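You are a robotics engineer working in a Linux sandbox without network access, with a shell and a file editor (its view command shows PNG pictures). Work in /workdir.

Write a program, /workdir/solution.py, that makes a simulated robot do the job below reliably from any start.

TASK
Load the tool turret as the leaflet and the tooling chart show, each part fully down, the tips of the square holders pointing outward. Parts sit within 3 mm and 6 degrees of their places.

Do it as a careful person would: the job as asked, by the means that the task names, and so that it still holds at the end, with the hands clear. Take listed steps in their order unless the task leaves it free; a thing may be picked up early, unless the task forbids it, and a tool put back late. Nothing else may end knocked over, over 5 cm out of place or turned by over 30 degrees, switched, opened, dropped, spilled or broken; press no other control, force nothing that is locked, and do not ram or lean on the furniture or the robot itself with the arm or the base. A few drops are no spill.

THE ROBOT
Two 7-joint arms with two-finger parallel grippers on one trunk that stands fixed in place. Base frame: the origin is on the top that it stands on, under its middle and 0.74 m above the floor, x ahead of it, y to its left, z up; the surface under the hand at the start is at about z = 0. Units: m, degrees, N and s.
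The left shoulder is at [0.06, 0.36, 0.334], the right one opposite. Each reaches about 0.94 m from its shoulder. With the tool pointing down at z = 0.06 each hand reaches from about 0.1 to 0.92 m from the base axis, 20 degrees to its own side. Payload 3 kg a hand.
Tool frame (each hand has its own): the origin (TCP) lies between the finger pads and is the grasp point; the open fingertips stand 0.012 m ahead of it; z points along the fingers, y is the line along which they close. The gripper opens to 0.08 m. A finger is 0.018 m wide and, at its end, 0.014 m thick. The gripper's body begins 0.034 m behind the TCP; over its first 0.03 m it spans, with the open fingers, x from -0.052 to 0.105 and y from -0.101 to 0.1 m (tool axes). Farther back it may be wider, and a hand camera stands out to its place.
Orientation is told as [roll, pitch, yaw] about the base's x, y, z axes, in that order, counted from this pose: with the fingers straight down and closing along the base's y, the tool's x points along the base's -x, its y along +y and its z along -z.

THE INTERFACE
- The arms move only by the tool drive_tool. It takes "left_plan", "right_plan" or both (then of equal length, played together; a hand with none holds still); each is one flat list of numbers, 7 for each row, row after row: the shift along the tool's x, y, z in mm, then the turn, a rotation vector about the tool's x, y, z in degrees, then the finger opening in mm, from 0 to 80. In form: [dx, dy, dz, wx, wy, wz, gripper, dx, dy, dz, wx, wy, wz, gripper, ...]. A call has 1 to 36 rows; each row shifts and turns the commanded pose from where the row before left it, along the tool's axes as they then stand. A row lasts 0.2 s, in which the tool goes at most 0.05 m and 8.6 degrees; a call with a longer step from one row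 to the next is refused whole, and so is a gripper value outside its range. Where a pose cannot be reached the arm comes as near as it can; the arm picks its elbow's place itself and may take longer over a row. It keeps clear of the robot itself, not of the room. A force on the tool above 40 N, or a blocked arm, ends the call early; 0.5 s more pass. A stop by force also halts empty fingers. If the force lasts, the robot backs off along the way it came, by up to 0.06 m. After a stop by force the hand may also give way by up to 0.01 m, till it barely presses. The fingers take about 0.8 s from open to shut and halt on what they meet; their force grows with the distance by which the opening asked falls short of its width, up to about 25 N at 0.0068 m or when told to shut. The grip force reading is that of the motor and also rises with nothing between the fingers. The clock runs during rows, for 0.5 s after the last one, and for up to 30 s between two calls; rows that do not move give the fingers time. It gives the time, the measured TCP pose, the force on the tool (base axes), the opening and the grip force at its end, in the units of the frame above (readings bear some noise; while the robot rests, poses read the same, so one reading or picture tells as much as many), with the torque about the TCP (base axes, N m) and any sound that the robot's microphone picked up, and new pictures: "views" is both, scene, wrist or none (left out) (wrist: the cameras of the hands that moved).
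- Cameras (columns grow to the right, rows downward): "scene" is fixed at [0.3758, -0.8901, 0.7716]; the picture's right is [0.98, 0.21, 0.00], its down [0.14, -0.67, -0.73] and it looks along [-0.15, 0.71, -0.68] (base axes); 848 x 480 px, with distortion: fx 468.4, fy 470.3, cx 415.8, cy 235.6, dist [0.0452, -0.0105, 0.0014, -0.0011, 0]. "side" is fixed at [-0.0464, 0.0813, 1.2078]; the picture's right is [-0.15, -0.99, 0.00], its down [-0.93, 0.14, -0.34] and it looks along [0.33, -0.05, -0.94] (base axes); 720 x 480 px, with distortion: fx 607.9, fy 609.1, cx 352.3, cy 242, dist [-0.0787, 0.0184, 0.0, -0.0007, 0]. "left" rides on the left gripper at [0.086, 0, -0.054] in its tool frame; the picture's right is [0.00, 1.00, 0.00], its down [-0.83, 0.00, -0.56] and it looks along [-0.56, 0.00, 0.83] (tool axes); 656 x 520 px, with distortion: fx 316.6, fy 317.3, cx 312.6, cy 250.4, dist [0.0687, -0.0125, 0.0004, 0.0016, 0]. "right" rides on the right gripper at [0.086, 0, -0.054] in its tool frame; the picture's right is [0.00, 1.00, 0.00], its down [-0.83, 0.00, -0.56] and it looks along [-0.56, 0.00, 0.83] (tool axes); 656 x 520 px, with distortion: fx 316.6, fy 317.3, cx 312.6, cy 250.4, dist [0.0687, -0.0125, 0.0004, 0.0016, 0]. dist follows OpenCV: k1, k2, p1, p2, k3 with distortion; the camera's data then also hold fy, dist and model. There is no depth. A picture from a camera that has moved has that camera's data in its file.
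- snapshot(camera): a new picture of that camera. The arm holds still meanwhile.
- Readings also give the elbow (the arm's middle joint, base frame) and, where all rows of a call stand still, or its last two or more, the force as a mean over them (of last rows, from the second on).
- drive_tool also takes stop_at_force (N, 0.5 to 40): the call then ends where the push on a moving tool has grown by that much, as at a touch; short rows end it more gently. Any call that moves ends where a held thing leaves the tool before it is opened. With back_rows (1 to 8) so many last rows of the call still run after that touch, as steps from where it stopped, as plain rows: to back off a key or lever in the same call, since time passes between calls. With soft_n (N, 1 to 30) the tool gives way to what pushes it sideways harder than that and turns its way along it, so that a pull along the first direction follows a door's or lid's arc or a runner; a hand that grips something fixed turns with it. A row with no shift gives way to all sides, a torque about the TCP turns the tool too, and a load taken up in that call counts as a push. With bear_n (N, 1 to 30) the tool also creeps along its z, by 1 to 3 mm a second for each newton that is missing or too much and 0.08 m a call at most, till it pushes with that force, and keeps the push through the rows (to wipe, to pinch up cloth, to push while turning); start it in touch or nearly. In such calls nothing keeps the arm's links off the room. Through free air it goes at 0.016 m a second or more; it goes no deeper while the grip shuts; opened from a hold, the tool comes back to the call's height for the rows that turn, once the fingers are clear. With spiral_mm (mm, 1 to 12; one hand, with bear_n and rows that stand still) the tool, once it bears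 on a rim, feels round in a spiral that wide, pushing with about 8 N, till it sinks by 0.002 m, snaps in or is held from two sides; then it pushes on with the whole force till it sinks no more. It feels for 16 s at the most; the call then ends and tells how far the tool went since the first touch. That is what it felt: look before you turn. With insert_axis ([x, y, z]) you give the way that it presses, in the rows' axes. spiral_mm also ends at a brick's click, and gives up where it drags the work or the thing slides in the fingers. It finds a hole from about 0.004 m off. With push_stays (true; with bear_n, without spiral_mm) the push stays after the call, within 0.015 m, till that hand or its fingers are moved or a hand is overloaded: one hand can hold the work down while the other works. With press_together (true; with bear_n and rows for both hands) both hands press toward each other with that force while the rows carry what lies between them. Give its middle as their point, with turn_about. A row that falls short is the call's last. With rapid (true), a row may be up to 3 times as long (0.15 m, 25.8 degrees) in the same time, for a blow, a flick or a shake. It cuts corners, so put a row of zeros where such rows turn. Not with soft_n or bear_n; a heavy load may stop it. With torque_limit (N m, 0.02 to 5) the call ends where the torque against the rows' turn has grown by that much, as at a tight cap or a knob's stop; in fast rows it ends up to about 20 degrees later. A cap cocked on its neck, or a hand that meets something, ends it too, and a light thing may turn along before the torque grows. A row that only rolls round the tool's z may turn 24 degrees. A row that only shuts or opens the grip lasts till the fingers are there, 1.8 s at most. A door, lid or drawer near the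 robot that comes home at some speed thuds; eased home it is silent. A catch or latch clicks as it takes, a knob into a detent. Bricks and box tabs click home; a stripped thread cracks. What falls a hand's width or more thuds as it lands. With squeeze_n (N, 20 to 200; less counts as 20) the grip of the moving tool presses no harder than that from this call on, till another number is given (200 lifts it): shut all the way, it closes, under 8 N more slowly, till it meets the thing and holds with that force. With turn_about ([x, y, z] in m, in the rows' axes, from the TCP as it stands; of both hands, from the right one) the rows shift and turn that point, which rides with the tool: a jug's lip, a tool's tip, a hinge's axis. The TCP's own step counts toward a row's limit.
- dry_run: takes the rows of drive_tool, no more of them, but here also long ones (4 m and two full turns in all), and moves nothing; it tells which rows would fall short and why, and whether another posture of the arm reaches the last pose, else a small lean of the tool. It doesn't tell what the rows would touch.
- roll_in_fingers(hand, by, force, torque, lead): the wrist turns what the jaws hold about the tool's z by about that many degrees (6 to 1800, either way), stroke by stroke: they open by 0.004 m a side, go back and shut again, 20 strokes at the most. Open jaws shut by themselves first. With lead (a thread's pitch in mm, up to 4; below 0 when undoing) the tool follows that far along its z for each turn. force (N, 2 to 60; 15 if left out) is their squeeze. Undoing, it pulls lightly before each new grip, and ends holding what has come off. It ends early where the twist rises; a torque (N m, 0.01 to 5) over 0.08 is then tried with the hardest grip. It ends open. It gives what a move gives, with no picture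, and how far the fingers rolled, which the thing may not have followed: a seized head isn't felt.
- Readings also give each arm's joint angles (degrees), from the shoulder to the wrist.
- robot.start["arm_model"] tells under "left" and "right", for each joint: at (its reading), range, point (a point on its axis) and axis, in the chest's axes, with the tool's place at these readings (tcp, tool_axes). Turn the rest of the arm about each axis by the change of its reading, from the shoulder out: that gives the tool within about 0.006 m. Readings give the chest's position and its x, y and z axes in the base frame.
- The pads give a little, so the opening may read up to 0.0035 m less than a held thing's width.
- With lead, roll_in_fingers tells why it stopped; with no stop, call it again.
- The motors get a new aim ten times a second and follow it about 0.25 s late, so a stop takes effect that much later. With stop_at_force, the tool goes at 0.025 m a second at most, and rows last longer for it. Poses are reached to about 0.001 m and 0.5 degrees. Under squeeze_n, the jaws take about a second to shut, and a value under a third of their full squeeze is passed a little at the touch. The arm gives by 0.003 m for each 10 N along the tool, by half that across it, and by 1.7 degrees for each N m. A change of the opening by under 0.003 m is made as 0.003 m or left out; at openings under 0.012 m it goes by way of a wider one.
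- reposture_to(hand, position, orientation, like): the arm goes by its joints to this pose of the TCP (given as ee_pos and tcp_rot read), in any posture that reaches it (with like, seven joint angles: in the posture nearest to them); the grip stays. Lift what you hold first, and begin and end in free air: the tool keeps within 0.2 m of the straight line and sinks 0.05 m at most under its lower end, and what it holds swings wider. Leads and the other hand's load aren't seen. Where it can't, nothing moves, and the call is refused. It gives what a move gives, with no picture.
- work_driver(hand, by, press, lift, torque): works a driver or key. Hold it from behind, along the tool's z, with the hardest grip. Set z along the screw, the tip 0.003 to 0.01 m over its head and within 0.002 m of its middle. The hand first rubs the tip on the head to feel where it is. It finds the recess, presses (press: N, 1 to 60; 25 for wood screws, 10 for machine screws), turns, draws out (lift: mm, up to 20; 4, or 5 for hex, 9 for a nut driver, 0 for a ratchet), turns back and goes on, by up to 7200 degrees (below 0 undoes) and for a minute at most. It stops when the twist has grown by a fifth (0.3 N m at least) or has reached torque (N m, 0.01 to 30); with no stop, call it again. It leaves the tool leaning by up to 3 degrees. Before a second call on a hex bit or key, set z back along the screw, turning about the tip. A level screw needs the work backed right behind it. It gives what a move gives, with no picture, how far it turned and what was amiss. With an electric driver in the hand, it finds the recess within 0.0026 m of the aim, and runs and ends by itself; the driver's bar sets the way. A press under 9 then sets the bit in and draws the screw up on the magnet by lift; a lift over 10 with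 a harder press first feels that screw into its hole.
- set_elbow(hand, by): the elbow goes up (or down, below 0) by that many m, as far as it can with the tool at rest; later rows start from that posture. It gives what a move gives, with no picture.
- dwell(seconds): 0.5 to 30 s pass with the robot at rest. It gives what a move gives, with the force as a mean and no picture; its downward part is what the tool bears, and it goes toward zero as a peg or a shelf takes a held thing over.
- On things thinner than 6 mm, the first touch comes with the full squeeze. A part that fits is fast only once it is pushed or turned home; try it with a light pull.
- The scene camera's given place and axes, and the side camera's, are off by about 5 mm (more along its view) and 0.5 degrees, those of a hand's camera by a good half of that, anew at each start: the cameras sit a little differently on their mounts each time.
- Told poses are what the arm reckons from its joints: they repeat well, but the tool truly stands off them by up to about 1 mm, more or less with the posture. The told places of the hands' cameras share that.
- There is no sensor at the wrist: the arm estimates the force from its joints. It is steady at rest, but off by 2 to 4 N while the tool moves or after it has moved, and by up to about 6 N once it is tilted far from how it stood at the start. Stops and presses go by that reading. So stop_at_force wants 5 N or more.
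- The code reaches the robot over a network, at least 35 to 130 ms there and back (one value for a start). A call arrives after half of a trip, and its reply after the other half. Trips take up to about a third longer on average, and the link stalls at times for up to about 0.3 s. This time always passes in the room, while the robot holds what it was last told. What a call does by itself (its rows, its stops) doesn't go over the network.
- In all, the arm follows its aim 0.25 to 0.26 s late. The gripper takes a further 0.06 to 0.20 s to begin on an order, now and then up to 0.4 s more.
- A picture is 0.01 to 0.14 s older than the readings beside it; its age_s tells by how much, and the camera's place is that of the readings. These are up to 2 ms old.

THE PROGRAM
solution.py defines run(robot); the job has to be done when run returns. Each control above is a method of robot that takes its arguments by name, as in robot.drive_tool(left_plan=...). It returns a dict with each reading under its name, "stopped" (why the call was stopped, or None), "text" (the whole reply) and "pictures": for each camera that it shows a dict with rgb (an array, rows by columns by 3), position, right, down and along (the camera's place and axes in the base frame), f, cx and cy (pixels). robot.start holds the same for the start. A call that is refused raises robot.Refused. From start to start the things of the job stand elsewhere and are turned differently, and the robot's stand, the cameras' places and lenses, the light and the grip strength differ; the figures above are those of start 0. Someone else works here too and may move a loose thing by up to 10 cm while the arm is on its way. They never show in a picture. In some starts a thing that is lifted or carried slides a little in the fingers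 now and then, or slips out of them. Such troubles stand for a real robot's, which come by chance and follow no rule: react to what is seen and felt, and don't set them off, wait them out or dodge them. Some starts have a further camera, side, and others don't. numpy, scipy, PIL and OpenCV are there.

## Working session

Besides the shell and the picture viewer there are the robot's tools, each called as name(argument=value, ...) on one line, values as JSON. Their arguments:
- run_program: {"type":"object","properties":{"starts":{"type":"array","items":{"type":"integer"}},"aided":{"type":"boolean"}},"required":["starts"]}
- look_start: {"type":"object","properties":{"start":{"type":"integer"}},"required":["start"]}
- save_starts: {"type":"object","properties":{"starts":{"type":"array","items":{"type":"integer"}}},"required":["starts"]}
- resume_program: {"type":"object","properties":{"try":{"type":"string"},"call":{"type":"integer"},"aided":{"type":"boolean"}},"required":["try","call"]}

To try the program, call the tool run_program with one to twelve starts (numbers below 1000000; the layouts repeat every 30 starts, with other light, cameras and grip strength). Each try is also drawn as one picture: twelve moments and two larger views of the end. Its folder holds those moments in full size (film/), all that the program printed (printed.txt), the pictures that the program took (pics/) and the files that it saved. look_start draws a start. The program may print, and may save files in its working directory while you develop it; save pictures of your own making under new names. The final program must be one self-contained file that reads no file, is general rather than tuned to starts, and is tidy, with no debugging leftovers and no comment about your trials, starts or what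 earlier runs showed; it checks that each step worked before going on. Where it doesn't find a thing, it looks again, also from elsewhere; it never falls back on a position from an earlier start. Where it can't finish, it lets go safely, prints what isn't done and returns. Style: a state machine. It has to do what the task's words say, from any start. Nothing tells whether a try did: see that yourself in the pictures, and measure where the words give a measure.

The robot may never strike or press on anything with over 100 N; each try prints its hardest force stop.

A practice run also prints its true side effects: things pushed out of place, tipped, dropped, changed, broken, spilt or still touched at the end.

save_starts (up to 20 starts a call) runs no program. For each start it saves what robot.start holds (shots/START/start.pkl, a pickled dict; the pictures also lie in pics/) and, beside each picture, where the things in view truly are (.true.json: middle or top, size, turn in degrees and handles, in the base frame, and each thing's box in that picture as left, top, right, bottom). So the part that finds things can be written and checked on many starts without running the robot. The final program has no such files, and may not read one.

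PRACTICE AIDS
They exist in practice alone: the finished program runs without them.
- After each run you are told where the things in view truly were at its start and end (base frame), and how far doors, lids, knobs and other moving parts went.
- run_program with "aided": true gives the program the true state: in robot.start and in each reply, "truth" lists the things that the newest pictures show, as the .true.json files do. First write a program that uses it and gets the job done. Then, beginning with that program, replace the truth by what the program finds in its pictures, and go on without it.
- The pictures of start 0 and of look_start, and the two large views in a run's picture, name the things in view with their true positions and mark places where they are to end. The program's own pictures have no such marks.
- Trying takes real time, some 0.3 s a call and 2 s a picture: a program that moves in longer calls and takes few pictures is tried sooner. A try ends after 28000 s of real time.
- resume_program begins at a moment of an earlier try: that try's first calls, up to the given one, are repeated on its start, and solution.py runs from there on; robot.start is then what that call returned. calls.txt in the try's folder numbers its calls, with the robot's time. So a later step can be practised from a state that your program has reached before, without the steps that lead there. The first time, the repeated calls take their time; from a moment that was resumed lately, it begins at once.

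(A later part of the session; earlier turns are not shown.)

```bash
cd /workdir; cat src/p5_scene.py
```

```text
# --------------------------------------------------------------------- what is on the bench

CELL = 0.005
GROUND = np.moveaxis(np.mgrid[-0.15:0.9:CELL, -1.0:1.0:CELL], 0, -1)


class Verdict(namedtuple("Verdict", "gain support match edges")):
    """The area that a thing newly explains; the shares of its area that it does, and that have its colours;
    and the share of its outline that lies on edges."""

    @property
    def convincing(self):
        return self.support > 0.25 and self.match > 0.6 and self.edges > 0.28

    @property
    def plausible(self):
        return self.match > 0.5 and self.edges > 0.25


def share_out(finds, wanted):
    """The things that suit the wanted kinds best, one of each find: {kind: (worth, thing)}."""
    worths = np.reshape([[find.get(kind, [0])[0] for kind in wanted] for find in finds], (len(finds), len(wanted)))
    return [finds[row][wanted[column]][1] for row, column in zip(*linear_sum_assignment(worths, maximize=True))
            if worths[row, column] > 0]


class Scene:
    """The things that are known, and the search for them in the views."""

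    def __init__(self, arms):
        self.arms = arms
        self.things = [Thing(MAST)] + [Thing(FOOT, frame(arm.shoulder * (1, 1, 0))) for arm in arms]
        self.bench = None
        self.chance = np.random.default_rng(0)

    def all(self, *kinds):
        return [thing for thing in self.things if thing.kind in kinds]

    def without(self, *things):
        return [thing for thing in self.things if thing not in things]

    def scenery(self, *ignored):
        return self.without(*ignored) + ([self.bench] if self.bench else [])

    def missing(self):
        return PARTS + FURNITURE - Counter(thing.kind for thing in self.things)

    def balance(self, views):
        """Takes each camera's white balance from the commonest colour on the bench before the robot."""
        places = at_height(np.mgrid[0.05:0.55:0.01, -0.45:0.45:0.01].reshape(2, -1).T, 0)
        for arm in self.arms:
            samples = []
            for view in (view for view in views if view.arm is arm):
                u, v = np.clip(view.project(places), 0, view.size - 1).astype(int).T
                samples.append(cv2.blur(view.rgb, (5, 5))[v, u][view.open[v, u]])
            samples = np.vstack(samples) + 1.0
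            warmth = np.log(samples[:, 0] / samples[:, 2])
            counts, bounds = np.histogram(warmth, 100)
            commonest = bounds[ndimage.gaussian_filter1d(counts * 1.0, 1).argmax():][:2].mean()
            arm.white = np.median(samples[abs(warmth - commonest) < 0.07], 0) / BENCH_TINT
        for view in views:
            view.develop()

    def votes(self, views, colour, heights, blur):
        """For cells at these heights: how much of what is seen there has the colour, with no known cause."""
        seen, agreed = np.zeros((2, len(heights), GROUND.size // 2), np.float32)
        for view in views:
            coarse = np.moveaxis(np.mgrid[0:view.size[0] + 4:4, 0:view.size[1] + 4:4], 0, -1)
            depth, expected = (values.reshape(coarse.shape[:2]) for values in view.expect(self.scenery(), coarse.reshape(-1, 2)))
            for layer, height in enumerate(heights):
                places = at_height(GROUND.reshape(-1, 2), height)
                pixels = view.project(places)
                shown = np.flatnonzero(view.flags_at(pixels))
                flags, cells = view.flags_at(pixels[shown]), tuple((pixels[shown] / 4 + 0.5).astype(int).T)
                clear = depth[cells] > view.depth(places[shown])
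                news = (flags & expected[cells] == 0) | (self.bench is None)
                seen[layer, shown] += clear & (news | (expected[cells] != flag("any")))
                agreed[layer, shown] += clear & news & (flags & flag(colour) > 0)
        seen, agreed = ndimage.gaussian_filter(np.reshape([seen, agreed], (2, -1, *GROUND.shape[:2])), blur / CELL, axes=(2, 3))
        return agreed / (seen + 0.5)

    def find_bench(self, views):
        top = ndimage.binary_opening(self.votes(views, "bench", [0], CELL)[0] > 0.35, iterations=4)
        labels = ndimage.label(top)[0]
        if not labels.any():
            raise Trouble("the bench is not to be seen")
        (x0, y0), (x1, y1) = np.percentile(GROUND[labels == np.bincount(labels[top]).argmax()], (0, 100), 0)
        self.bench = Thing(Kind("bench", [box(x0 + 0.015, x1 - 0.015, y0 + 0.015, y1 - 0.015, -0.001, 0, "bench")]))
        self.things.append(Thing(Kind("back wall", [box(x1, x1 + 0.1, y0, y1, 0, 0.9)])))

    def level(self, place):
        """The height of the bench, or of the turret or stand on it, under the place."""
        above = frame((*place[:2], 0.2), DOWN)
        return max([0] + [0.2 - float(paint(thing.kind.solids, inverse(thing.pose) @ above, np.float32(Z[:, None]))[0][0])
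                          for thing in self.all(TURRET, HOLDER_STAND, TOOL_STAND)])

    def leads(self, kind, views):
        """The likeliest places for the key solid of a thing of that kind."""
        heights = [0.012, 0.028, 0.044, 0.06, 0.078] if kind in PARTS else [min(kind.length, DECK) - 0.002]
        blur = np.clip(kind.key.radius * 0.4, CELL * 0.6, 0.035)
        votes = self.votes(views, kind.key.colour.split()[0], heights, blur) * (self.bench.kind.key.sideways(GROUND) < 0)
        best = votes.max(0)
        peaks = (best == ndimage.maximum_filter(best, int(3 * blur / CELL) + 3)) & (best > 0.18)
        places = np.c_[GROUND[peaks], np.array(heights)[votes.argmax(0)[peaks]]]
        return places[np.argsort(-best[peaks])[:12]]

    def evidence(self, kind, views, place, spread, ignored=(), fineness=1):
        grain = np.sqrt(kind.size * min(kind.key.radius, kind.size)) / 9 / fineness
        return Evidence(views, place, kind.size + spread, grain, self.scenery(*ignored), 5 if kind.size < 0.045 else 8)

    def guesses(self, kind, views, place):
        """Things of that kind near the place, one for each way to rest that the colours speak for."""
        spread = max(0.012, kind.size * 0.4)
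        evidence = self.evidence(kind, views, place, spread + norm(kind.key.middle - kind.middle))
        level = self.level(place) if kind in PARTS else 0
        poses = []
        for axes in kind.rests:
            upright = abs(axes[2, 2]) > 0.99
            yaws = np.arange(1 if upright and kind.symmetric else 12) * np.pi / 6
            if kind in BOARDS:
                yaws = np.linspace(-0.5, 0.5, 12)
            ways = ON_THE_LEVEL * (1, 1, 1, 1, 1, 0.035 / kind.size)
            poses.append(evidence.climb(kind, kind.resting(place[:2], turn(2, yaws) @ axes, level),
                                        ways[:2] if len(yaws) == 1 else ways, spread / 1.5, self.chance))
            if evidence.weigh(kind.solids, poses[0][None])[1][0] > 0.8:
                break
        gains, supports, _ = evidence.weigh(kind.solids, np.array(poses))
        things = [Thing(kind, pose) for pose, gain, support in zip(poses, gains, supports)
                  if gain > 0.5 * gains.max() and support > 0.2]
        for thing in things:
            if not kind.symmetric and thing.axis[2] > 0.99:
                self.choose_spin(thing, views)
        return things

    def choose_spin(self, thing, views):
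        """Picks among the poses that a turn about its own axis makes look nearly the same."""
        count = {TURRET: 8, SQUARE: 4}.get(thing.kind, 1)
        poses = thing.pose @ spun(np.arange(count) * 2 * np.pi / count)
        evidence = self.evidence(thing.kind, views, thing.middle, 0.02, [thing], 3)
        thing.pose = poses[evidence.weigh(thing.kind.solids + thing.kind.faces, poses)[0].argmax()]

    def judge(self, thing, views, ways=ON_THE_LEVEL):
        """Fits the thing to its edges in the views, and tells how well they bear it out."""
        views = self.evidence(thing.kind, views, thing.middle, 0.01, [thing]).views
        if not views:
            return Verdict(0, 0, 0, 0)
        edges = fit(thing, views, self.things, ways, 0.04 if thing.kind in BOARDS else 0.003 + 0.05 * thing.kind.size)
        evidence = self.evidence(thing.kind, views, thing.middle, 0.003, [thing], 1.5)
        return Verdict(*np.ravel(evidence.weigh(thing.kind.solids + thing.kind.faces, thing.pose[None])), edges)

    def overlaps(self, thing):
        points = apply(thing.pose, thing.kind.surface if thing.kind in PARTS else thing.kind.middle[None])
        return any((other.distance(points) < -0.004).mean() > 0.15 for other in self.without(thing))

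    def search_furniture(self, views):
        for kinds in ([TURRET], BOARDS, [HOLDER_STAND], [TOOL_STAND]):
            self.search_at_rest(kinds, views)

    def search_parts(self, views):
        self.search_sockets(views)
        for kinds in ([ROUND, SQUARE], [STOP], [STOPPER], [SLEEVE], [DRILL], [BORING_BAR, REAMER]):
            self.search_at_rest(kinds, views)

    def search_at_rest(self, kinds, views):
        """Follows the leads for missing things that look alike, and shares them out among the kinds."""
        wanted = [kind for kind in kinds for _ in range(self.missing()[kind])]
        kinds, known, finds = list(dict.fromkeys(wanted)), list(self.things), []
        for place in itertools.chain(*(self.leads(kind, views) for kind in kinds)):
            if len(finds) > len(wanted) + 1 or min(thing.distance(place[None])[0] for thing in self.things) < 0.003:
                continue
            near = self.evidence(kinds[0], views, place, 0.02).views
            find = {}
            for thing in itertools.chain(*(self.guesses(kind, near, place) for kind in kinds)):
                verdict = self.judge(thing, near)
                trace("lead", thing, verdict)
                worth = verdict.gain * verdict.edges ** 2 * (1.1 if thing.axis[2] > 0.99 else 1)
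                if verdict.convincing and not self.overlaps(thing) and worth > find.get(thing.kind, [0])[0]:
                    find[thing.kind] = worth, thing
            if find:
                finds.append(find)
                self.things.append(max(find.values(), key=lambda option: option[0])[1])
        self.things[:] = known
        for thing in share_out(finds, wanted):
            self.things.append(thing)
            self.settle(thing, views)

    def settle(self, thing, views):
        """Fits a thing at rest to its edges; a part is let lean where that fits clearly better."""
        level, rest = self.judge(thing, views), thing.pose
        evidence = self.evidence(thing.kind, views, thing.middle, 0.006, [thing], 1.5)
        if thing.kind not in PARTS or len(evidence.views) < 2:
            return level
        thing.pose = evidence.climb(thing.kind, rest[None], ANY_WAY * (1, 1, 1, 2, 2, 1), 0.002, self.chance)
        leaning = self.judge(thing, views, ANY_WAY)
        trace("settle", thing, level, leaning)
        if angle_between(thing.axis, rest[:3, 2]) > rad(5) and leaning.edges > level.edges + 0.04:
            return leaning
        thing.pose = rest
        return level

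    def free_sockets(self, *kinds):
        for host in self.all(*kinds):
            for socket in host.kind.sockets:
                mouth = apply(host.pose, np.array([(socket.x, socket.y, socket.top - 0.003)]))
                if all(thing.distance(mouth)[0] > 0 for thing in self.without(host)):
                    yield host, socket

    def search_sockets(self, views):
        """Looks for missing tools in the holes of the tool stands."""
        wanted = [kind for kind in (DRILL, REAMER, BORING_BAR) if self.missing()[kind]]
        finds = []
        for host, socket in self.free_sockets(TOOL_STAND):
            finds.append({})
            for thing in (Thing(kind, host.seat(socket, kind)) for kind in wanted if fits(kind, socket)):
                verdict = self.judge(thing, views, 0.3 * ON_THE_LEVEL)
                trace("socket", thing, verdict)
                if verdict.plausible:
                    finds[-1][thing.kind] = verdict.match * verdict.edges, thing
        self.things += share_out(finds, wanted)

    def calibrate(self, views):
        """Finds how each hand camera sits on its mount, from what the views show of turret and stands."""
        marks = self.all(TURRET, HOLDER_STAND, TOOL_STAND)
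        scale = np.r_[[0.004] * 3, [0.008] * 3]
        for reach in (0.006, 0.005, 0.003, 0.002, 0.001):
            pairs = [(view, thing) for view in views for thing in marks
                     if view.depth(thing.middle) > 0.05 and view.flags_at(view.project(thing.middle))]
            edges = [Edges(view, thing, self.things, reach) for view, thing in pairs]
            mounts = [arm.mount for arm in self.arms]

            def posed(parameters):
                for arm, mount, change in zip(self.arms, mounts, parameters[:12].reshape(2, 6)):
                    arm.mount = mount @ twist(change * scale)
                return {thing: moved(thing.pose, thing.kind.middle, 0.004 * change @ ON_THE_LEVEL)
                        for thing, change in zip(marks, parameters[12:].reshape(-1, 3))}

            def poses(parameters):
                new = posed(parameters)
                return [new[thing] for _, thing in pairs]

            for thing, pose in posed(adjust(edges, poses, 12 + 3 * len(marks))).items():
                thing.pose = pose

    def prop_boards(self, views):
        for board in self.all(*BOARDS):
            self.judge(board, views)
            self.things.append(Thing(prop(board.kind), board.pose))


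    def placed(self):
        """The parts that sit in their places, by job."""
        placed = {}
        for turret, job in itertools.product(self.all(TURRET), JOBS):
            seat = loaded(turret, placed)[job].pose
            placed.update((job, part) for part in self.all(job[0]) if sits(part, seat))
        return placed

    def confirm(self, thing, views):
        """Tells whether the thing is still there, and corrects its pose; a seated part can only spin."""
        before, seated = thing.pose, thing in self.placed().values()
        verdict = self.judge(thing, views)
        trace("confirm", thing, verdict, before)
        change = inverse(before) @ thing.pose
        there = verdict.plausible and not (seated and norm(change[:3, 3]) > 0.0035)
        if seated or not there:
            thing.pose = before @ spun(there * rotvec(change[:3, :3])[2])
        return there

    def gone(self, view):
        """The loose things whose colours are plainly not where the view should show them."""
        found = []
        for thing in self.all(*PARTS, HOLDER_STAND, TOOL_STAND):
            if view.depth(thing.middle) < 0.35 and view.shows(thing, self.things):
                evidence = self.evidence(thing.kind, [view], thing.middle, 0.003, [thing], 1.5)
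                if evidence.views:
                    match = evidence.weigh(thing.kind.solids + thing.kind.faces, thing.pose[None])
                    trace("glance", thing, np.ravel(match))
                    if match[2][0] < 0.3:
                        found.append(thing)
        return found

    def review(self, views):
        """Forgets the loose things that the views show to be gone, and searches for all that is missing."""
        for thing in self.all(HOLDER_STAND, TOOL_STAND) + self.all(*PARTS):
            showing = [view for view in views if view.shows(thing, self.things)]
            if showing and not self.confirm(thing, showing):
                self.things.remove(thing)
        self.search_furniture(views)
        self.search_parts(views)

    def register(self, view, load):
        """Corrects the place of a view by the turret in it; tells by how much its told place was off."""
        turret = self.all(TURRET)[0]
        seen = Thing(TURRET, turret.pose)
        edges = fit(seen, [view], self.without(turret) + [load], ANY_WAY[:3], 0.003)
        error = seen.middle - turret.middle
        trace("register", error, edges)
        if edges < 0.2 or norm(error) > 0.004:
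            return np.zeros(3)
        view.told, view.tool = shifted(view.told, -error), shifted(view.tool, -error)
        return error

    def measure(self, load, view):
        """Finds how the load lies in the fingers, between which it can slide and tip; tells whether it did."""
        x, y, z = view.tool[:3, :3].T
        held, slid = (Thing(load.kind, view.tool @ load.pose) for _ in range(2))
        upward = np.cross(y, held.middle - view.pose[:3, 3])
        verdict = self.judge(held, [view], np.array([np.r_[y, 0 * y], np.r_[upward / norm(upward), 0 * y]]))
        trace("measure", held, verdict, view.tool @ load.pose)
        ways = np.array([np.r_[x, 0 * x], np.r_[z, 0 * z], np.r_[0 * y, 30 * y]])
        if verdict.edges < 0.4:
            slid.pose = shifted(slid.pose, y * (y @ (held.middle - slid.middle)))
            evidence = self.evidence(load.kind, [view], slid.middle, 0.02, fineness=1.5)
            slid.pose = evidence.climb(load.kind, slid.pose[None], ways, 0.006, self.chance)
            other = self.judge(slid, [view], ways)
            trace("measure", slid, other, held.pose)
            if other.edges > verdict.edges + 0.25:
                held, verdict = slid, other
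        if verdict.plausible:
            load.pose = inverse(view.tool) @ held.pose
        return verdict.plausible
```

```bash
cd /workdir; cat src/p6_motion.py src/p7_planning.py
```

```text
# ------------------------------------------------------------------------------------ motion

HOME = rad([-12, -33, -2, 146, -1, 67, -13])
PARK = rad([-65, -30, 0, 135, 0, 75, -13])
JOINT_WEIGHTS = np.array([1, 1, 0.8, 0.8, 0.4, 0.4, 0.25])
TRAVEL_GAP, LINK_GAP = 0.018, 0.012


class Trouble(Exception):
    """A step did not go as planned."""


class NoWay(Trouble):
    """An arm cannot get to a posture; nothing was touched."""


class Rig:
    """The robot, and the moves that keep it clear of the scene."""

    def __init__(self, robot):
        self.robot = robot
        self.arms = [Arm(name, robot.start) for name in ("left", "right")]
        self.scene = Scene(self.arms)

    def other(self, arm):
        return self.arms[arm is self.arms[0]]

    def command(self, control, **arguments):
        """Runs a control and tells why it was stopped, if it was."""
        reply = getattr(self.robot, control)(**arguments)
        for arm in self.arms:
            arm.read(reply)
        return reply["stopped"]

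    def drive(self, arm, goal, step=0.03, **options):
        """Takes the tool straight to the goal, and tells why it was stopped, if it was."""
        offset = inverse(arm.pose) @ goal
        count = int(max(norm(offset[:3, 3]) / step, norm(rotvec(offset[:3, :3])) / rad(6))) + 1
        way = np.concatenate([arm.pose[None], between(arm.pose, goal, count)])
        steps = inverse(way[:-1]) @ way[1:]
        rows = np.c_[steps[:, :3, 3] * 1000, np.degrees(rotvec(steps[:, :3, :3])), np.full(count, arm.asked * 1000)]
        for first in range(0, count, 36):
            stopped = self.command("drive_tool", **{f"{arm.name}_plan": rows[first:first + 36].ravel().tolist()}, **options)
            if stopped:
                return stopped
        return None

    def glide(self, arm, goal, step=0.03, **options):
        """A straight move that has to arrive."""
        stopped = self.drive(arm, goal, step, **options)
        if stopped:
            raise Trouble(f"the {arm.name} hand was stopped ({stopped})")
        if norm(arm.pose[:3, 3] - goal[:3, 3]) > 0.003:
            arm.barred.append(arm.joints)
            raise NoWay(f"the {arm.name} hand does not reach")

    def rise(self, arm, height):
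        """Lifts the tool by that much, or as far as the arm follows freely."""
        poses = between(arm.pose, shifted(arm.pose, height * Z), 8)
        way = arm.follow(arm.joints, poses)
        room = self.link_room(arm, way, self.scene.things, self.other(arm).joints)
        free = np.cumprod((arm.slack(way).min(1) > rad(1)) & (room > min(room[0], 0) - 0.004)).sum()
        if free:
            self.drive(arm, poses[free - 1])

    def set_fingers(self, arm, opening):
        arm.asked = min(opening, WIDEST)
        self.command("drive_tool", **{f"{arm.name}_plan": [0.0] * 6 + [arm.asked * 1000]})

    def link_room(self, arm, joints, things, other_joints):
        """By how much the links in each posture are farther from everything than they must be."""
        balls, others = arm.balls(joints), self.other(arm).balls(other_joints)
        apart = (norm(balls[:, 6:, None] - others) - BALL_RADII[6:, None] - BALL_RADII).min((1, 2))
        clear = clearance(things, balls[:, MOVING_LINKS], BALL_RADII[MOVING_LINKS], 0.08)
        return np.min([clear - LINK_GAP, apart - 0.02, arm.own_gap(balls) + 0.002], 0)

    def room(self, arm, joints):
        """The same for the whole arm, with its fingers and its load, when it travels."""
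        things = self.scene.things
        points = [BODY_POINTS, finger_points(round(arm.opening, 3))]
        if arm.load:
            points.append(apply(arm.load.pose, arm.load.kind.surface))
        clear = clearance(things, apply(arm.tool(joints), np.vstack(points)[::2]), enough=TRAVEL_GAP + 0.01)
        return np.minimum(clear - TRAVEL_GAP, self.link_room(arm, joints, things, self.other(arm).joints))

    def route(self, arm, goal, shunned):
        """Postures that lead to the goal on free straight joint moves: a lazily checked road map."""
        nodes = np.array([arm.joints, goal])
        least = np.minimum(self.room(arm, nodes) - 0.003, 0)
        verdicts = {}

        def free(i, j):
            if (i, j) not in verdicts:
                share = np.linspace(0, 1, int(norm((nodes[i] - nodes[j]) * JOINT_WEIGHTS) / 0.035) + 3)
                limit = sum(least[k] * np.clip(1 - abs(share - at) * len(share) / 6, 0, 1)
                            for k, at in ((i, 0), (j, 1)) if k < 2)
                way = nodes[i] + share[:, None] * (nodes[j] - nodes[i])
                verdicts[i, j] = (not any(norm(way - joints).min() < 0.1 for joints in shunned)
                                  and all((self.room(arm, way[k::3]) >= (limit + 0 * share)[k::3]).all() for k in range(3)))
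            return verdicts[i, j]

        raised = [arm.follow(joints, between(pose, shifted(pose, 0.18 * Z), 6))[1::2]
                  for joints, pose in zip(nodes, arm.tool(nodes))]
        fresh = np.vstack(raised + [HOME, PARK])
        for spread in (0.2, 0.3, 0.4, 0.5, 0.7):
            fresh = fresh[(arm.slack(fresh).min(1) > rad(3)) & (self.room(arm, fresh) > 0)]
            nodes = np.vstack([nodes, fresh])
            costs = norm((nodes[:, None] - nodes) * JOINT_WEIGHTS) + 0.3
            for _ in range(60):
                for (i, j), verdict in verdicts.items():
                    costs[i, j] = costs[j, i] = costs[i, j] * verdict
                before = dijkstra(costs, indices=1, return_predecessors=True)[1]
                path = [0]
                while before[path[-1]] >= 0:
                    path.append(before[path[-1]])
                if path[-1] != 1:
                    break
                if all(free(*sorted(pair)) for pair in zip(path, path[1:])):
                    return nodes[path[1:]]
            mix = self.scene.chance.dirichlet([0.5] * 3, 24) @ np.array([nodes[0], goal, HOME])
            fresh = mix + self.scene.chance.normal(0, spread, mix.shape)
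        arm.barred.append(goal)
        raise NoWay(f"no free way for the {arm.name} arm")

    def legs(self, arm, start, end):
        """Splits a joint move into legs on which the tool goes nearly straight."""
        places = arm.tool(np.linspace(start, end, 9))[:, :3, 3]
        bulge = norm(places - np.linspace(places[0], places[-1], 9)).max()
        sag = min(places[0, 2], places[-1, 2]) - places[:, 2].min()
        if bulge < 0.09 and sag < 0.025 and abs(end - start).max() < rad(110):
            return [end]
        return self.legs(arm, start, (start + end) / 2) + self.legs(arm, (start + end) / 2, end)

    def travel(self, arm, goal):
        """Takes the arm to a posture through free air."""
        shunned = []
        for _ in range(5):
            path = [arm.joints, *self.route(arm, goal, shunned)]
            for joints in [leg for pair in zip(path, path[1:]) for leg in self.legs(arm, *pair)]:
                if not self.hop(arm, joints):
                    shunned.append((arm.joints + joints) / 2)
                    break
                if abs(arm.joints - joints).max() > rad(20):
                    break
            else:
                return
        arm.barred.append(goal)
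        raise NoWay(f"the {arm.name} arm does not get to its posture")

    def hop(self, arm, joints):
        """One leg of a travel, by the joints or else straight; tells whether the robot took it."""
        pose = arm.tool(joints)
        angles = Rotation.from_matrix(pose[:3, :3] @ DOWN).as_euler("xyz", True)
        try:
            stopped = self.command("reposture_to", hand=arm.name, position=pose[:3, 3].tolist(),
                                   orientation=angles.tolist(), like=np.degrees(joints).tolist())
        except self.robot.Refused:
            way = arm.follow(arm.joints, between(arm.pose, pose, 24))
            if arm.slack(way).min() < rad(1) or self.room(arm, way).min() < -0.006:
                return False
            stopped = self.drive(arm, pose)
        if stopped:
            raise Trouble(f"the {arm.name} arm was stopped ({stopped})")
        return True

    def park(self, arm):
        if abs(arm.joints - PARK).max() > rad(20):
            self.travel(arm, PARK)


# ---------------------------------------------------------------------------------- planning

Grip = namedtuple("Grip", "cost pose width")              # pose: the tool in the part's frame
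Stance = namedtuple("Stance", "cost tool hover")          # hover: the joints with the tool risen
Plan = namedtuple("Plan", "cost arm part width pick goal job", defaults=[None])
EASY = 5.5                                                # a plan of this cost is taken without seeking a better one
RISE = 0.075
PLAY = 0.003                                              # the least gap between an open finger and its part
SPINS = spun(np.arange(24) * np.pi / 12)


@functools.cache
def grips(kind):
    """The ways to hold a part of that kind."""
    shape, found = Thing(kind), []
    for hold in kind.holds:
        offsets = {way * offset for offset in hold.offsets for way in (1, -1)}
        for height, offset, spin, tilt in itertools.product(hold.heights, offsets, hold.spins, rad(np.arange(-180, 180, 15))):
            pose = spun(rad(spin)) @ frame((offset, 0, height), turn(1, tilt) @ DOWN) @ frame(-PAD * Z)
            if (offset * np.sin(tilt) > -1e-6 and shape.distance(apply(pose, BODY_POINTS)).min() > 0.004
                    and shape.distance(apply(pose, finger_points(hold.width + 0.002))).min() > 0.0009):
                found.append(Grip(0.25 * hold.heights.index(height) + 80 * abs(offset), pose, hold.width))
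    return found


def lean_cost(tools):
    return 1.5 * np.arccos(np.clip(-tools[..., 2, 2], -1, 1)) ** 2


def holding(kind, poses, grip):
    """The tool poses with which the grip holds a part at any of these poses."""
    return (np.reshape(poses, (-1, 1, 4, 4)) @ (SPINS if kind.symmetric else SPINS[:1]) @ grip).reshape(-1, 4, 4)


def ranked(kind, *ends):
    """The grips worth trying for a part that has to be held at these poses, each after its least cost."""
    bounds = [(grip.cost + sum(lean_cost(holding(kind, poses, grip.pose)).min() for poses in ends), grip)
              for grip in grips(kind)]
    return sorted((pair for pair in bounds if pair[0] < 7), key=lambda pair: pair[0])


def hand_costs(tools, width, things, leeway=0.0):
    """The cost of coming down to each tool pose with the fingers just open; inf where there is no room."""
    costs = np.where(tools[:, 2, 2] < 0.05, lean_cost(tools), np.inf)
    for height, weight in ((0, 1), (0.02, 0), (RISE, 0.3)):
        for points, least, scale in ((finger_points(width + 2 * PLAY), 0.0012, 0.002), (BODY_POINTS, 0.006, 0.006)):
            free = np.isfinite(costs)
            gaps = clearance(things, apply(shifted(tools[free], height * Z), points), enough=least + 4 * scale) - least + leeway
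            costs[free] += np.where(gaps > 0, 2 * weight * np.exp(-abs(gaps) / scale), np.inf)
    return costs


def opening_for(tool, width, things):
    """The opening that shares the room fairly between the part and its neighbours."""
    for play in (0.008, 0.006, 0.0045):
        points = apply(shifted(tool, 0.004 * Z), finger_points(width + 2 * play))
        if clearance(things, points[None] + (0, 0, 0))[0] > 0.7 * play:
            return width + 2 * play
    return width + 2 * PLAY


class Planner:
    """Chooses arms, grips and postures for looking and for carrying."""

    def __init__(self, rig):
        self.rig, self.scene = rig, rig.scene
        self.assessed = set()                             # parts known to stay within easy reach

    def stance(self, arm, tools, costs, near, things, rise=RISE):
        """The cheapest free posture for one of the tool poses from which the tool can rise; or None."""
        free = np.flatnonzero(np.isfinite(costs))
        postures = [arm.postures(tool, 110 if len(free) < 8 else 50) for tool in tools[free]]
        which = np.repeat(free, [len(joints) for joints in postures])
        joints = np.vstack(postures + [np.zeros((0, 7))])

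        def strain(joints):
            return (np.exp(-abs(arm.slack(joints)) / 0.12).sum(-1) + 0.12 * norm((joints - HOME) * JOINT_WEIGHTS)
                    + 0.07 * joints[..., 2] ** 2 + 0.05 * joints[..., 4] ** 2 + 0.1 * norm((joints - near) * JOINT_WEIGHTS))

        order = np.argsort(costs[which] + 2 * strain(joints))
        for first in range(0, min(len(order), 600), 100):
            batch = order[first:first + 100]
            room = self.rig.link_room(arm, joints[batch], things, PARK)
            batch, room = batch[room > 0], room[room > 0]
            if not len(batch):
                continue
            way = arm.follow(joints[batch], [shifted(tools[which[batch]], z * Z) for z in np.linspace(0, rise, 4)])
            room = np.minimum(room, self.rig.link_room(arm, way[:, -1], things, PARK))
            swing = norm(np.diff(way, axis=1)).max(1)
            good = (room > 0) & (arm.slack(way).min((1, 2)) > rad(3)) & (swing < 0.22)
            for barred in arm.barred:
                good &= norm(way[:, -1] - barred) > 0.8
            totals = (costs[which[batch]] + strain(way[:, 0]) + strain(way[:, -1]) + np.exp(-abs(room) / 0.012)
                      + 10 * np.maximum(swing - 0.1, 0))
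            if good.any():
                best = np.where(good, totals, np.inf).argmin()
                return Stance(totals[best], tools[which[batch[best]]], way[best, -1])
        return None

    def viewpoint(self, arm, tools):
        """A stance for the first of the tool poses, or one that costs clearly less; or None."""
        tools = np.reshape(tools, (-1, 4, 4))
        free = clearance(self.scene.things, apply(tools, HAND_BALLS), HAND_RADII) > 0.015
        return self.stance(arm, tools, np.where(free, 0.02 * np.arange(len(tools)), np.inf), arm.joints, self.scene.things, 0)

    def picks(self, part, grip, things):
        """The stances, by arm, in which the part can be taken with the grip."""
        tools = holding(part.kind, part.pose, grip.pose)
        costs = hand_costs(tools, grip.width, things)
        stances = {arm: self.stance(arm, tools, costs, arm.joints, things) for arm in self.rig.arms}
        return {arm: stance for arm, stance in stances.items() if stance}

    def effort(self, part, things):
        """The cost of picking the part up among these things, unless it is plainly easy."""
        least = np.inf
        for bound, grip in ranked(part.kind, part.pose):
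            if bound > least - 0.8 or least < 2:
                break
            least = min([least] + [grip.cost + stance.cost for stance in self.picks(part, grip, things).values()])
        return least

    def carry(self, part, goals):
        """The cheapest plan to take the part to the first of the goals that it can get to; or None.

        Each goal is one or more poses that are equally good.
        """
        things, picks = self.scene.without(part), {}
        for goal in goals:
            best = None
            for bound, grip in ranked(part.kind, part.pose, goal):
                if best and bound > best.cost - 1.2:
                    break
                if id(grip) not in picks:
                    picks[id(grip)] = self.picks(part, grip, things)
                if not picks[id(grip)]:
                    continue
                tools = holding(part.kind, goal, grip.pose)
                costs = hand_costs(tools, grip.width, things)
                for arm, start in picks[id(grip)].items():
                    end = self.stance(arm, tools, costs, start.hover, things)
                    if end and (not best or grip.cost + start.cost + end.cost < best.cost):
                        best = Plan(grip.cost + start.cost + end.cost, arm, part, grip.width, start, goal)
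            if best:
                return best
        return None

    def set_down(self, arm, goal):
        """The stance in which the arm's load is at the goal; or None."""
        tools = holding(arm.load.kind, goal, inverse(arm.load.pose))
        costs = hand_costs(tools, round(arm.opening, 3), self.scene.things, 0.0015)
        return self.stance(arm, tools, costs, arm.joints, self.scene.things)

    def rests(self, part):
        """Goals where a part can be set aside in the open, from upright to as tilted as it is now."""
        kind = part.kind
        places = at_height(np.mgrid[0.16:0.56:0.02, -0.8:0.8:0.02].reshape(2, -1).T, 0.02)
        room = np.min([thing.distance(places) for thing in self.scene.without(part)]
                      + [-self.scene.bench.kind.key.sideways(places) - 0.05], 0)
        reach = np.min([abs(norm(places[:, :2] - arm.shoulder[:2]) - 0.42) for arm in self.rig.arms], 0)
        away = norm(places[:, :2] - part.middle[:2])
        merit = (np.minimum(room, 0.14) - 0.3 * np.maximum(reach - 0.08, 0) - 0.04 * away
                 + self.scene.chance.normal(0, 0.004, len(places)))
        merit[(room < kind.size + 0.01) | (away < 0.05)] = -np.inf
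        spots = []
        while len(spots) < 5 and np.isfinite(merit.max()):
            spots.append(places[merit.argmax(), :2])
            merit[norm(places[:, :2] - spots[-1]) < 0.12] = -np.inf
        for axes in (axes for axes in kind.rests if axes[2, 2] > part.axis[2] - 0.1):
            standing = abs(axes[2, 2]) > 0.99
            yaws = np.arange(1 if standing and kind.symmetric else 8) * np.pi / 4
            if not standing or kind.length < 10 * kind.shank.radius:
                yield from (kind.resting(spot, turn(2, yaws) @ axes) for spot in spots)
            if axes[2, 2] > 0.99:
                for host, socket in self.scene.free_sockets(HOLDER_STAND, TOOL_STAND):
                    if fits(kind, socket):
                        yield host.seat(socket, kind) @ spun(yaws)


    def in_the_way(self, seat, loose):
        """The loose parts that keep a part from coming down onto its seat."""
        points = np.vstack([apply(shifted(seat.pose, z * Z), seat.kind.surface) for z in (0, 0.03, 0.06)])
        return [part for part in loose if part.distance(points).min() < 0.002]

    def endangered(self, part, seats):
        """Whether the parts that go into the turret before this one would make it hard to pick up."""
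        last = max(index for index, (kind, _) in enumerate(JOBS) if kind is part.kind)
        future = list(seats.values())[:max(last, len(STEPS[0]))]
        if min(norm(other.middle - part.middle) for other in future) > 0.2:
            return False
        later = self.effort(part, self.scene.without(part) + future)
        return later > 4 and self.effort(part, self.scene.without(part)) < later - 1

    def next_carry(self, jobs, placed):
        """A plan that does one of the jobs, or else makes way for one; or None."""
        seats = loaded(self.scene.all(TURRET)[0], placed)
        loose = [part for part in self.scene.all(*PARTS) if part not in placed.values()]
        loose.sort(key=lambda part: -round(part.axis[2], 1))
        for part in loose:
            if part not in self.assessed:
                self.assessed.add(part)
                if self.endangered(part, seats) and (plan := self.carry(part, self.rests(part))):
                    return plan
        plans, obstacles = [], []
        for job, part in itertools.product(jobs, loose):
            if part.kind is job[0]:
                blocking = self.in_the_way(seats[job], [other for other in loose if other is not part])
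                obstacles += blocking
                if not blocking and (plan := self.carry(part, [seats[job].pose])):
                    if plan.cost < EASY:
                        return plan._replace(job=job)
                    plans.append(plan._replace(job=job))
        if plans:
            return min(plans, key=lambda plan: plan.cost)
        wanted = [part for part in loose if any(part.kind is kind for kind, _ in jobs)]
        near = [other for part in wanted + [seats[job] for job in jobs] for other in loose
                if norm(other.middle - part.middle) < 0.12]
        plans = (self.carry(part, self.rests(part)) for part in dict.fromkeys(obstacles + wanted + near))
        return next(filter(None, plans), None)
```

```bash
cd /workdir; cat src/p8_looking.py src/p9_machine.py; cat dev/build.py dev/hook.py dev/ed.py
```

```text
# ----------------------------------------------------------------------------------- looking

# The survey's camera places (x, y toward the arm's own side, z), with yaw and dip in degrees.
SURVEY = np.array([(0.2, -0.03, 0.42, -20, 80), (0.22, 0.2, 0.42, -40, 88), (0.33, 0.08, 0.46, 0, 90),
                   (0.44, 0.15, 0.5, 90, 88), (0.44, 0.58, 0.5, 90, 88), (0.34, 0.4, 0.46, 0, 90),
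                   (0.18, 0.6, 0.44, 35, 88), (0.3, 0.72, 0.44, 0, 88)])
UNSEEN = Thing(Kind("all that may stand on the bench",
                    [box(0.17, 0.8, -1, 1, 0, 0.27), box(-0.1, 0.2, -1, 1, 0, 0.13), box(0.76, 0.9, -1, 1, 0, 0.9)]))


class Eyes:
    """Takes the hand cameras to where they see what is asked."""

    def __init__(self, planner):
        self.planner, self.rig, self.scene = planner, planner.rig, planner.scene

    def snap(self, arm):
        view = View(arm, self.rig.other(arm), self.rig.robot.snapshot(camera=arm.name)["pictures"][arm.name])
        if arm.white is not None:
            view.develop()
        trace("snap", view, self.scene)
        return view

    def tour(self, arm, shots):
        """A view for each shot that the arm can get to; a shot is a list of tool poses, the best first."""
        self.rig.park(self.rig.other(arm))
        views = []
        for tools in shots:
            stance = self.planner.viewpoint(arm, tools)
            with contextlib.suppress(NoWay):
                if stance:
                    self.rig.travel(arm, stance.hover)
                    views.append(self.snap(arm))
        return views

    def everywhere(self, scatter=0.0):
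        """Views of the whole bench, from the survey's places or scattered about them."""
        views = []
        for arm in self.rig.arms:
            places = SURVEY + scatter * self.scene.chance.normal(0, (0.05, 0.05, 0.03, 30, 8), SURVEY.shape)
            views += self.tour(arm, [looking(np.array([x, y * arm.side, z]), 0, rad(yaw * arm.side), rad(dip))
                                     for x, y, z, yaw, dip in places])
        return views

    def around(self, place, distance, arm=None):
        """Views of a place from three sides, by the given arm or the nearer one."""
        arm = arm or min(self.rig.arms, key=lambda arm: norm(arm.shoulder - place))
        heading = np.arctan2(*(place - arm.shoulder)[1::-1]) + self.scene.chance.normal(0, 0.15)
        return self.tour(arm, [[looking(place, distance * far, heading + rad(side + swing), rad(dip))
                                for far in (1, 1.3) for dip in (58, 72) for swing in (0, 20, -20)]
                               for side in (-80, 0, 80)])


# ------------------------------------------------------------------------- the state machine

State = enum.Enum("State", "SURVEY CHOOSE APPROACH GRIP CARRY ALIGN LOWER RELEASE RECOVER REVIEW INSPECT LET_GO DONE")
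UPSIDE_DOWN = frame(Z * STOPPER.length, turn(0, np.pi))
KNOB_OR_SHANK = 0.0193                                    # a stopper's knob is thinner than this, its shank thicker
MOST_TROUBLES, MOST_CARRIES, MOST_SEARCHES = 30, 45, 3


class Loader:
    """Each state is the method of that name; it checks its own result and returns the next state."""

    def __init__(self, robot):
        self.rig = Rig(robot)
        self.scene = self.rig.scene
        self.planner = Planner(self.rig)
        self.eyes = Eyes(self.planner)
        self.arm = self.rig.arms[0]
        self.plan = None                                  # the carry in hand
        self.target = None                                # the tool pose that the hand is making for
        self.doubt = None                                 # the place to look at after a trouble
        self.troubles = self.carries = self.searches = self.attempts = 0
        self.inspected = False

    def run(self):
        state = State.SURVEY
        while state is not State.DONE:
            try:
                trace("state", state.name)
                state = getattr(self, state.name.lower())()
            except (Trouble, self.rig.robot.Refused) as trouble:
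                print(f"{state.name.lower()}: {trouble}")
                self.troubles += 1
                state = (State.DONE if state is State.LET_GO else
                         State.RECOVER if self.troubles < MOST_TROUBLES else State.LET_GO)
        placed = self.scene.placed()
        undone = [f"{kind.name} in station {station}" for kind, station in JOBS if (kind, station) not in placed]
        print("Not done: " + ", ".join(undone) if undone else "The turret is loaded.")

    def survey(self):
        """Finds all things, and how the cameras sit on the hands."""
        self.scene.things[:] = self.scene.all(MAST, FOOT) + [UNSEEN]
        for arm in self.rig.arms:
            self.rig.rise(arm, max(0.34 - arm.pose[2, 3], 0.001))
        views = self.eyes.everywhere(scatter=min(self.troubles, 1))
        self.scene.things.remove(UNSEEN)
        self.scene.balance(views)
        self.scene.find_bench(views)
        self.scene.search_furniture(views)
        if any(self.scene.missing()[kind] for kind in (TURRET, *BOARDS)):
            self.scene.bench = None
            raise Trouble("the turret or a board is not to be seen")
        self.scene.calibrate(views)
        self.scene.prop_boards(views)
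        self.scene.search_parts(views)
        hub = self.scene.all(TURRET)[0].middle
        for arm in self.rig.arms[::-1]:
            views += self.eyes.around(hub, 0.22, arm)
        self.scene.calibrate(views)
        for part in self.scene.all(*PARTS):
            self.scene.confirm(part, views)
        self.doubt = hub
        return State.REVIEW if self.scene.missing() else State.CHOOSE

    def choose(self):
        """Plans the next carry for the first step of the leaflet that is not done."""
        placed = self.scene.placed()
        steps = [[job for job in step if job not in placed] for step in STEPS]
        if not any(steps):
            return State.LET_GO if self.inspected else State.INSPECT
        self.plan = self.planner.next_carry(next(filter(None, steps)), placed)
        trace("plan", self.plan)
        if self.plan and self.carries < MOST_CARRIES:
            self.arm, self.inspected = self.plan.arm, False
            return State.APPROACH
        self.searches += 1
        self.doubt = None
        for arm in self.rig.arms:
            arm.barred.clear()
        return State.REVIEW if self.searches <= MOST_SEARCHES and not self.plan else State.LET_GO

    def sight(self):
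        """Looks at the part before the hand; tells by how far the hand has to correct its aim."""
        part, view = self.plan.part, self.eyes.snap(self.arm)
        before = part.pose
        if view.shows(part, self.scene.things) and not self.scene.confirm(part, [view]):
            raise Trouble(f"the {part.kind.name} is not where it was")
        for thing in self.scene.gone(view):
            self.doubt = thing.middle
            raise Trouble(f"a {thing.kind.name} is not where it was")
        aim, self.target = self.target, part.pose @ inverse(before) @ self.target
        return norm(self.target[:3, 3] - aim[:3, 3])

    def approach(self):
        """Brings the open hand over the part, and looks whether it is still there."""
        arm, part = self.arm, self.plan.part
        self.target, self.doubt = self.plan.pick.tool, part.middle
        self.rig.park(self.rig.other(arm))
        self.rig.set_fingers(arm, opening_for(self.target, self.plan.width, self.scene.without(part)))
        try:
            self.rig.travel(arm, self.plan.pick.hover)
        except NoWay:
            return State.CHOOSE
        self.carries += 1
        return State.GRIP if self.sight() < 0.004 else State.CHOOSE

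    def grip(self):
        """Comes down round the part, shuts the fingers, checks their opening and lifts."""
        arm, part = self.arm, self.plan.part
        self.rig.glide(arm, shifted(self.target, RISE * Z))
        self.rig.glide(arm, self.target, 0.005, stop_at_force=7)
        if self.sight() > 0.001:
            self.rig.glide(arm, self.target, 0.003, stop_at_force=7)
        opening = arm.asked
        self.rig.set_fingers(arm, 0)
        load = Thing(part.kind, inverse(self.target) @ part.pose)
        trace("grip", part, self.plan.width, arm.opening)
        if abs(arm.opening - self.plan.width) > 0.0025:
            self.rig.set_fingers(arm, opening)
            raise Trouble(f"the fingers did not close on the {part.kind.name}")
        if part.kind is STOPPER and (arm.opening < KNOB_OR_SHANK) != (self.plan.width < KNOB_OR_SHANK):
            part.pose = part.pose @ UPSIDE_DOWN
            self.rig.set_fingers(arm, opening)
            self.rig.rise(arm, RISE)
            return State.CHOOSE
        arm.load, self.attempts = load, 0
        self.scene.things.remove(part)
        self.rig.glide(arm, shifted(arm.pose, RISE * Z), 0.015)
        if not self.scene.measure(arm.load, self.eyes.snap(arm)):
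            print(f"grip: the {part.kind.name} is hard to see in the fingers")
        return State.CARRY

    def carry(self):
        """Takes the load over its goal; failing that, over a place where it can be set aside."""
        arm, plan = self.arm, self.plan
        self.attempts += 1
        goals = itertools.chain([plan.goal] * (self.attempts < 5), self.planner.rests(plan.part), [plan.part.pose])
        for goal in goals:
            for _ in range(3):
                stance = self.planner.set_down(arm, goal)
                if not stance:
                    break
                with contextlib.suppress(NoWay):
                    self.rig.travel(arm, stance.hover)
                    self.plan = plan._replace(goal=stance.tool @ arm.load.pose, job=plan.job if goal is plan.goal else None)
                    return State.ALIGN
        raise Trouble(f"there is no place for the {plan.part.kind.name}")

    def aim(self):
        """Sees where the load is in the fingers and where its seat is; tells by how far the aim changed."""
        arm, goal = self.arm, self.plan.goal
        before, view = goal @ inverse(arm.load.pose), self.eyes.snap(arm)
        error = np.zeros(3)
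        if self.plan.job:
            error = self.scene.register(view, Thing(arm.load.kind, view.tool @ arm.load.pose))
        self.scene.measure(arm.load, view)
        self.target = shifted(goal @ inverse(arm.load.pose), error)
        return norm(apply(self.target, BODY_POINTS) - apply(before, BODY_POINTS)).max()

    def align(self):
        """Brings the load in line with its goal, just above where it will first touch."""
        arm = self.arm
        if self.aim() > 0.008 and self.attempts < 7:
            return State.CARRY
        heights = np.arange(0, RISE, 0.002)
        gaps = clearance(self.scene.things, apply(shifted(self.plan.goal, heights[:, None] * Z), arm.load.kind.shank.vertices))
        near = heights[min(np.argmax(gaps > 0.008) or len(heights), len(heights) - 1)]
        self.rig.glide(arm, shifted(self.target, RISE * Z))
        self.rig.glide(arm, shifted(self.target, near * Z), 0.005, stop_at_force=8)
        self.aim()
        self.rig.glide(arm, shifted(self.target, near * Z), 0.003)
        return State.LOWER

    def lower(self):
        """Presses the load lightly home, and feels for the hole if it stops on the rim."""
        arm = self.arm
        stopped = self.rig.drive(arm, shifted(self.target, -0.002 * Z), 0.0025, stop_at_force=10 if self.plan.job else 6)
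        short = arm.pose[2, 3] - self.target[2, 3]
        trace("lower", stopped, short, arm.force)
        if short > 0.003 and self.plan.job and self.holds():
            down = (-arm.pose[2, :3]).tolist()
            stopped = self.rig.command("drive_tool", **{f"{arm.name}_plan": [0.0] * 14}, bear_n=8, spiral_mm=4, insert_axis=down)
            self.rig.drive(arm, shifted(arm.pose, (self.target[2, 3] - 0.002 - arm.pose[2, 3]) * Z), 0.0025, stop_at_force=12)
            short = arm.pose[2, 3] - self.target[2, 3]
            trace("spiral", stopped, short, arm.force)
        if not self.holds():
            raise Trouble(f"the {arm.load.kind.name} slipped out")
        if short > 0.003 and self.attempts < 7:
            raise Trouble(f"the {arm.load.kind.name} stops {short * 1000:.0f} mm short")
        return State.RELEASE

    def release(self):
        """Lets go, rises, and looks whether the part stays as it was set."""
        arm = self.arm
        part = Thing(arm.load.kind, self.plan.goal)
        self.doubt = part.middle
        self.rig.set_fingers(arm, opening_for(arm.pose, round(arm.opening, 3), self.scene.things))
        arm.load = None
        self.scene.things.append(part)
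        self.rig.glide(arm, shifted(arm.pose, RISE * Z), 0.015)
        view = self.eyes.snap(arm)
        if self.plan.job:
            self.scene.register(view, part)
        if not view.shows(part, self.scene.things):
            return State.REVIEW
        if not self.scene.confirm(part, [view]):
            raise Trouble(f"the {part.kind.name} does not stay as it was set")
        self.planner.assessed.add(part)
        return State.CHOOSE

    def holds(self):
        return self.arm.load is not None and self.arm.opening > 0.008

    def recover(self):
        """Gets the hand clear after a trouble; a part that is still held is carried on."""
        arm = self.arm
        if self.scene.bench is None:
            return State.SURVEY
        if self.holds():
            self.rig.rise(arm, max(0.14 - (arm.pose @ arm.load.pose)[2, 3], 0.01))
            self.scene.measure(arm.load, self.eyes.snap(arm))
            return State.CARRY
        if arm.load:
            arm.load, self.doubt = None, arm.pose[:3, 3] * (1, 1, 0)
        self.rig.rise(arm, max(0.22 - arm.pose[2, 3], 0.01))
        return State.REVIEW

    def review(self):
        """Looks again where there is doubt, and over the whole bench if something stays missing."""
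        views = []
        if self.doubt is not None:
            views = self.eyes.around(self.doubt, 0.28)
            self.scene.review(views)
        if self.scene.missing() or not views:
            self.scene.review(views + self.eyes.everywhere(scatter=1))
        trace("review", self.scene)
        return State.CHOOSE

    def inspect(self):
        """Looks at the loaded turret from all sides."""
        hub = self.scene.all(TURRET)[0].middle + 0.05 * Z
        self.scene.review([view for arm in self.rig.arms for view in self.eyes.around(hub, 0.28, arm)])
        self.inspected = True
        return State.CHOOSE

    def let_go(self):
        """Sets down what is still held, and takes both hands away."""
        arm = self.arm
        if self.holds():
            self.rig.drive(arm, shifted(arm.pose, -arm.pose[2, 3] * Z), 0.005, stop_at_force=6)
            self.rig.set_fingers(arm, arm.opening + 2 * PLAY)
            arm.load = None
            self.rig.rise(arm, 2 * RISE)
        for arm in (arm, self.rig.other(arm)):
            self.rig.park(arm)
        return State.DONE


def run(robot):
    Loader(robot).run()
import sys,glob
def source(extra=None, upto=None):
    fs=sorted(glob.glob('/workdir/src/p*.py'))
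    if upto: fs=[f for f in fs if any(u in f for u in upto)]
    s=''.join(open(f).read() for f in fs)
    return s+(open(extra).read() if extra else '')
HOOK='''

_run = run
def run(robot):
    import sys; sys.path.insert(0,'/workdir/dev')
    import hook,pickle
    r=hook.REC[0]=hook.Rec(robot); globals()['trace']=hook.trace; hook.TR.clear()
    try: _run(r)
    finally: r.save(); pickle.dump(hook.TR,open('trace.pkl','wb'))
'''
if __name__=='__main__':
    a=sys.argv[1:]
    s=source(a[1] if len(a)>1 else None)
    if a and a[0]=='dev': s+=HOOK
    open('/workdir/solution.py','w').write(s); print(len(s.splitlines()),'lines')
"""Recorder proxy for development runs."""
import pickle, time, numpy as np
class Rec:
    def __init__(s,robot):
        s._r=robot; s.start=robot.start; s.Refused=robot.Refused; s.log=[('start',{},s._slim(robot.start),0,0)]; s.n=0; s.t0=time.time()
    def _slim(s,r):
        r=dict(r)
        if 'pictures' in r: r['pictures']={c:{k:v for k,v in p.items() if k!='rgb'} for c,p in r['pictures'].items()}
        return r
    def __getattr__(s,name):
        f=getattr(s._r,name)
        def call(**kw):
            t=time.time()
            try: r=f(**kw)
            except s.Refused as e:
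                s.log.append((name,kw,str(e),t-s.t0,time.time()-t)); raise
            s.log.append((name,kw,s._slim(r),t-s.t0,time.time()-t)); return r
        return call
    def save(s): pickle.dump(s.log,open('rec.pkl','wb'))

TR=[];REC=[None]
def slim(x):
    n=type(x).__name__
    if n=='Thing': return (x.kind.name,x.pose.copy())
    if n=='Verdict': return np.array(x,float)
    if n=='Scene': return dict(things=[slim(t) for t in x.things],bench=None if x.bench is None else x.bench.kind.vertices)
    if n=='View': return dict(arm=x.arm.name,mount=x.arm.mount.copy(),white=x.arm.white,load=slim(x.arm.load))
    if n=='Plan': return dict(cost=x.cost,arm=x.arm.name,part=slim(x.part),width=x.width,tool=x.pick.tool,hover=x.pick.hover,goal=x.goal,job=x.job and x.job[1])
    if isinstance(x,np.ndarray): return x.copy()
    return x
def trace(*a):
    TR.append((len(REC[0].log)-1,time.process_time(),*map(slim,a)))
def sub(f,*pairs):
    f='/workdir/src/'+f if not f.startswith('/') else f
    s=open(f).read()
    for a,b in pairs:
        assert s.count(a)==1,(f,s.count(a),a)
        s=s.replace(a,b)
    open(f,'w').write(s)
def block(f,start,end,new):
    """replace from the text start up to (not including) the text end"""
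    f='/workdir/src/'+f if not f.startswith('/') else f
    s=open(f).read();assert s.count(start)==1,(s.count(start),start)
    a=s.index(start);b=s.index(end,a+len(start)) if end else len(s)
    open(f,'w').write(s[:a]+new+s[b:])
```

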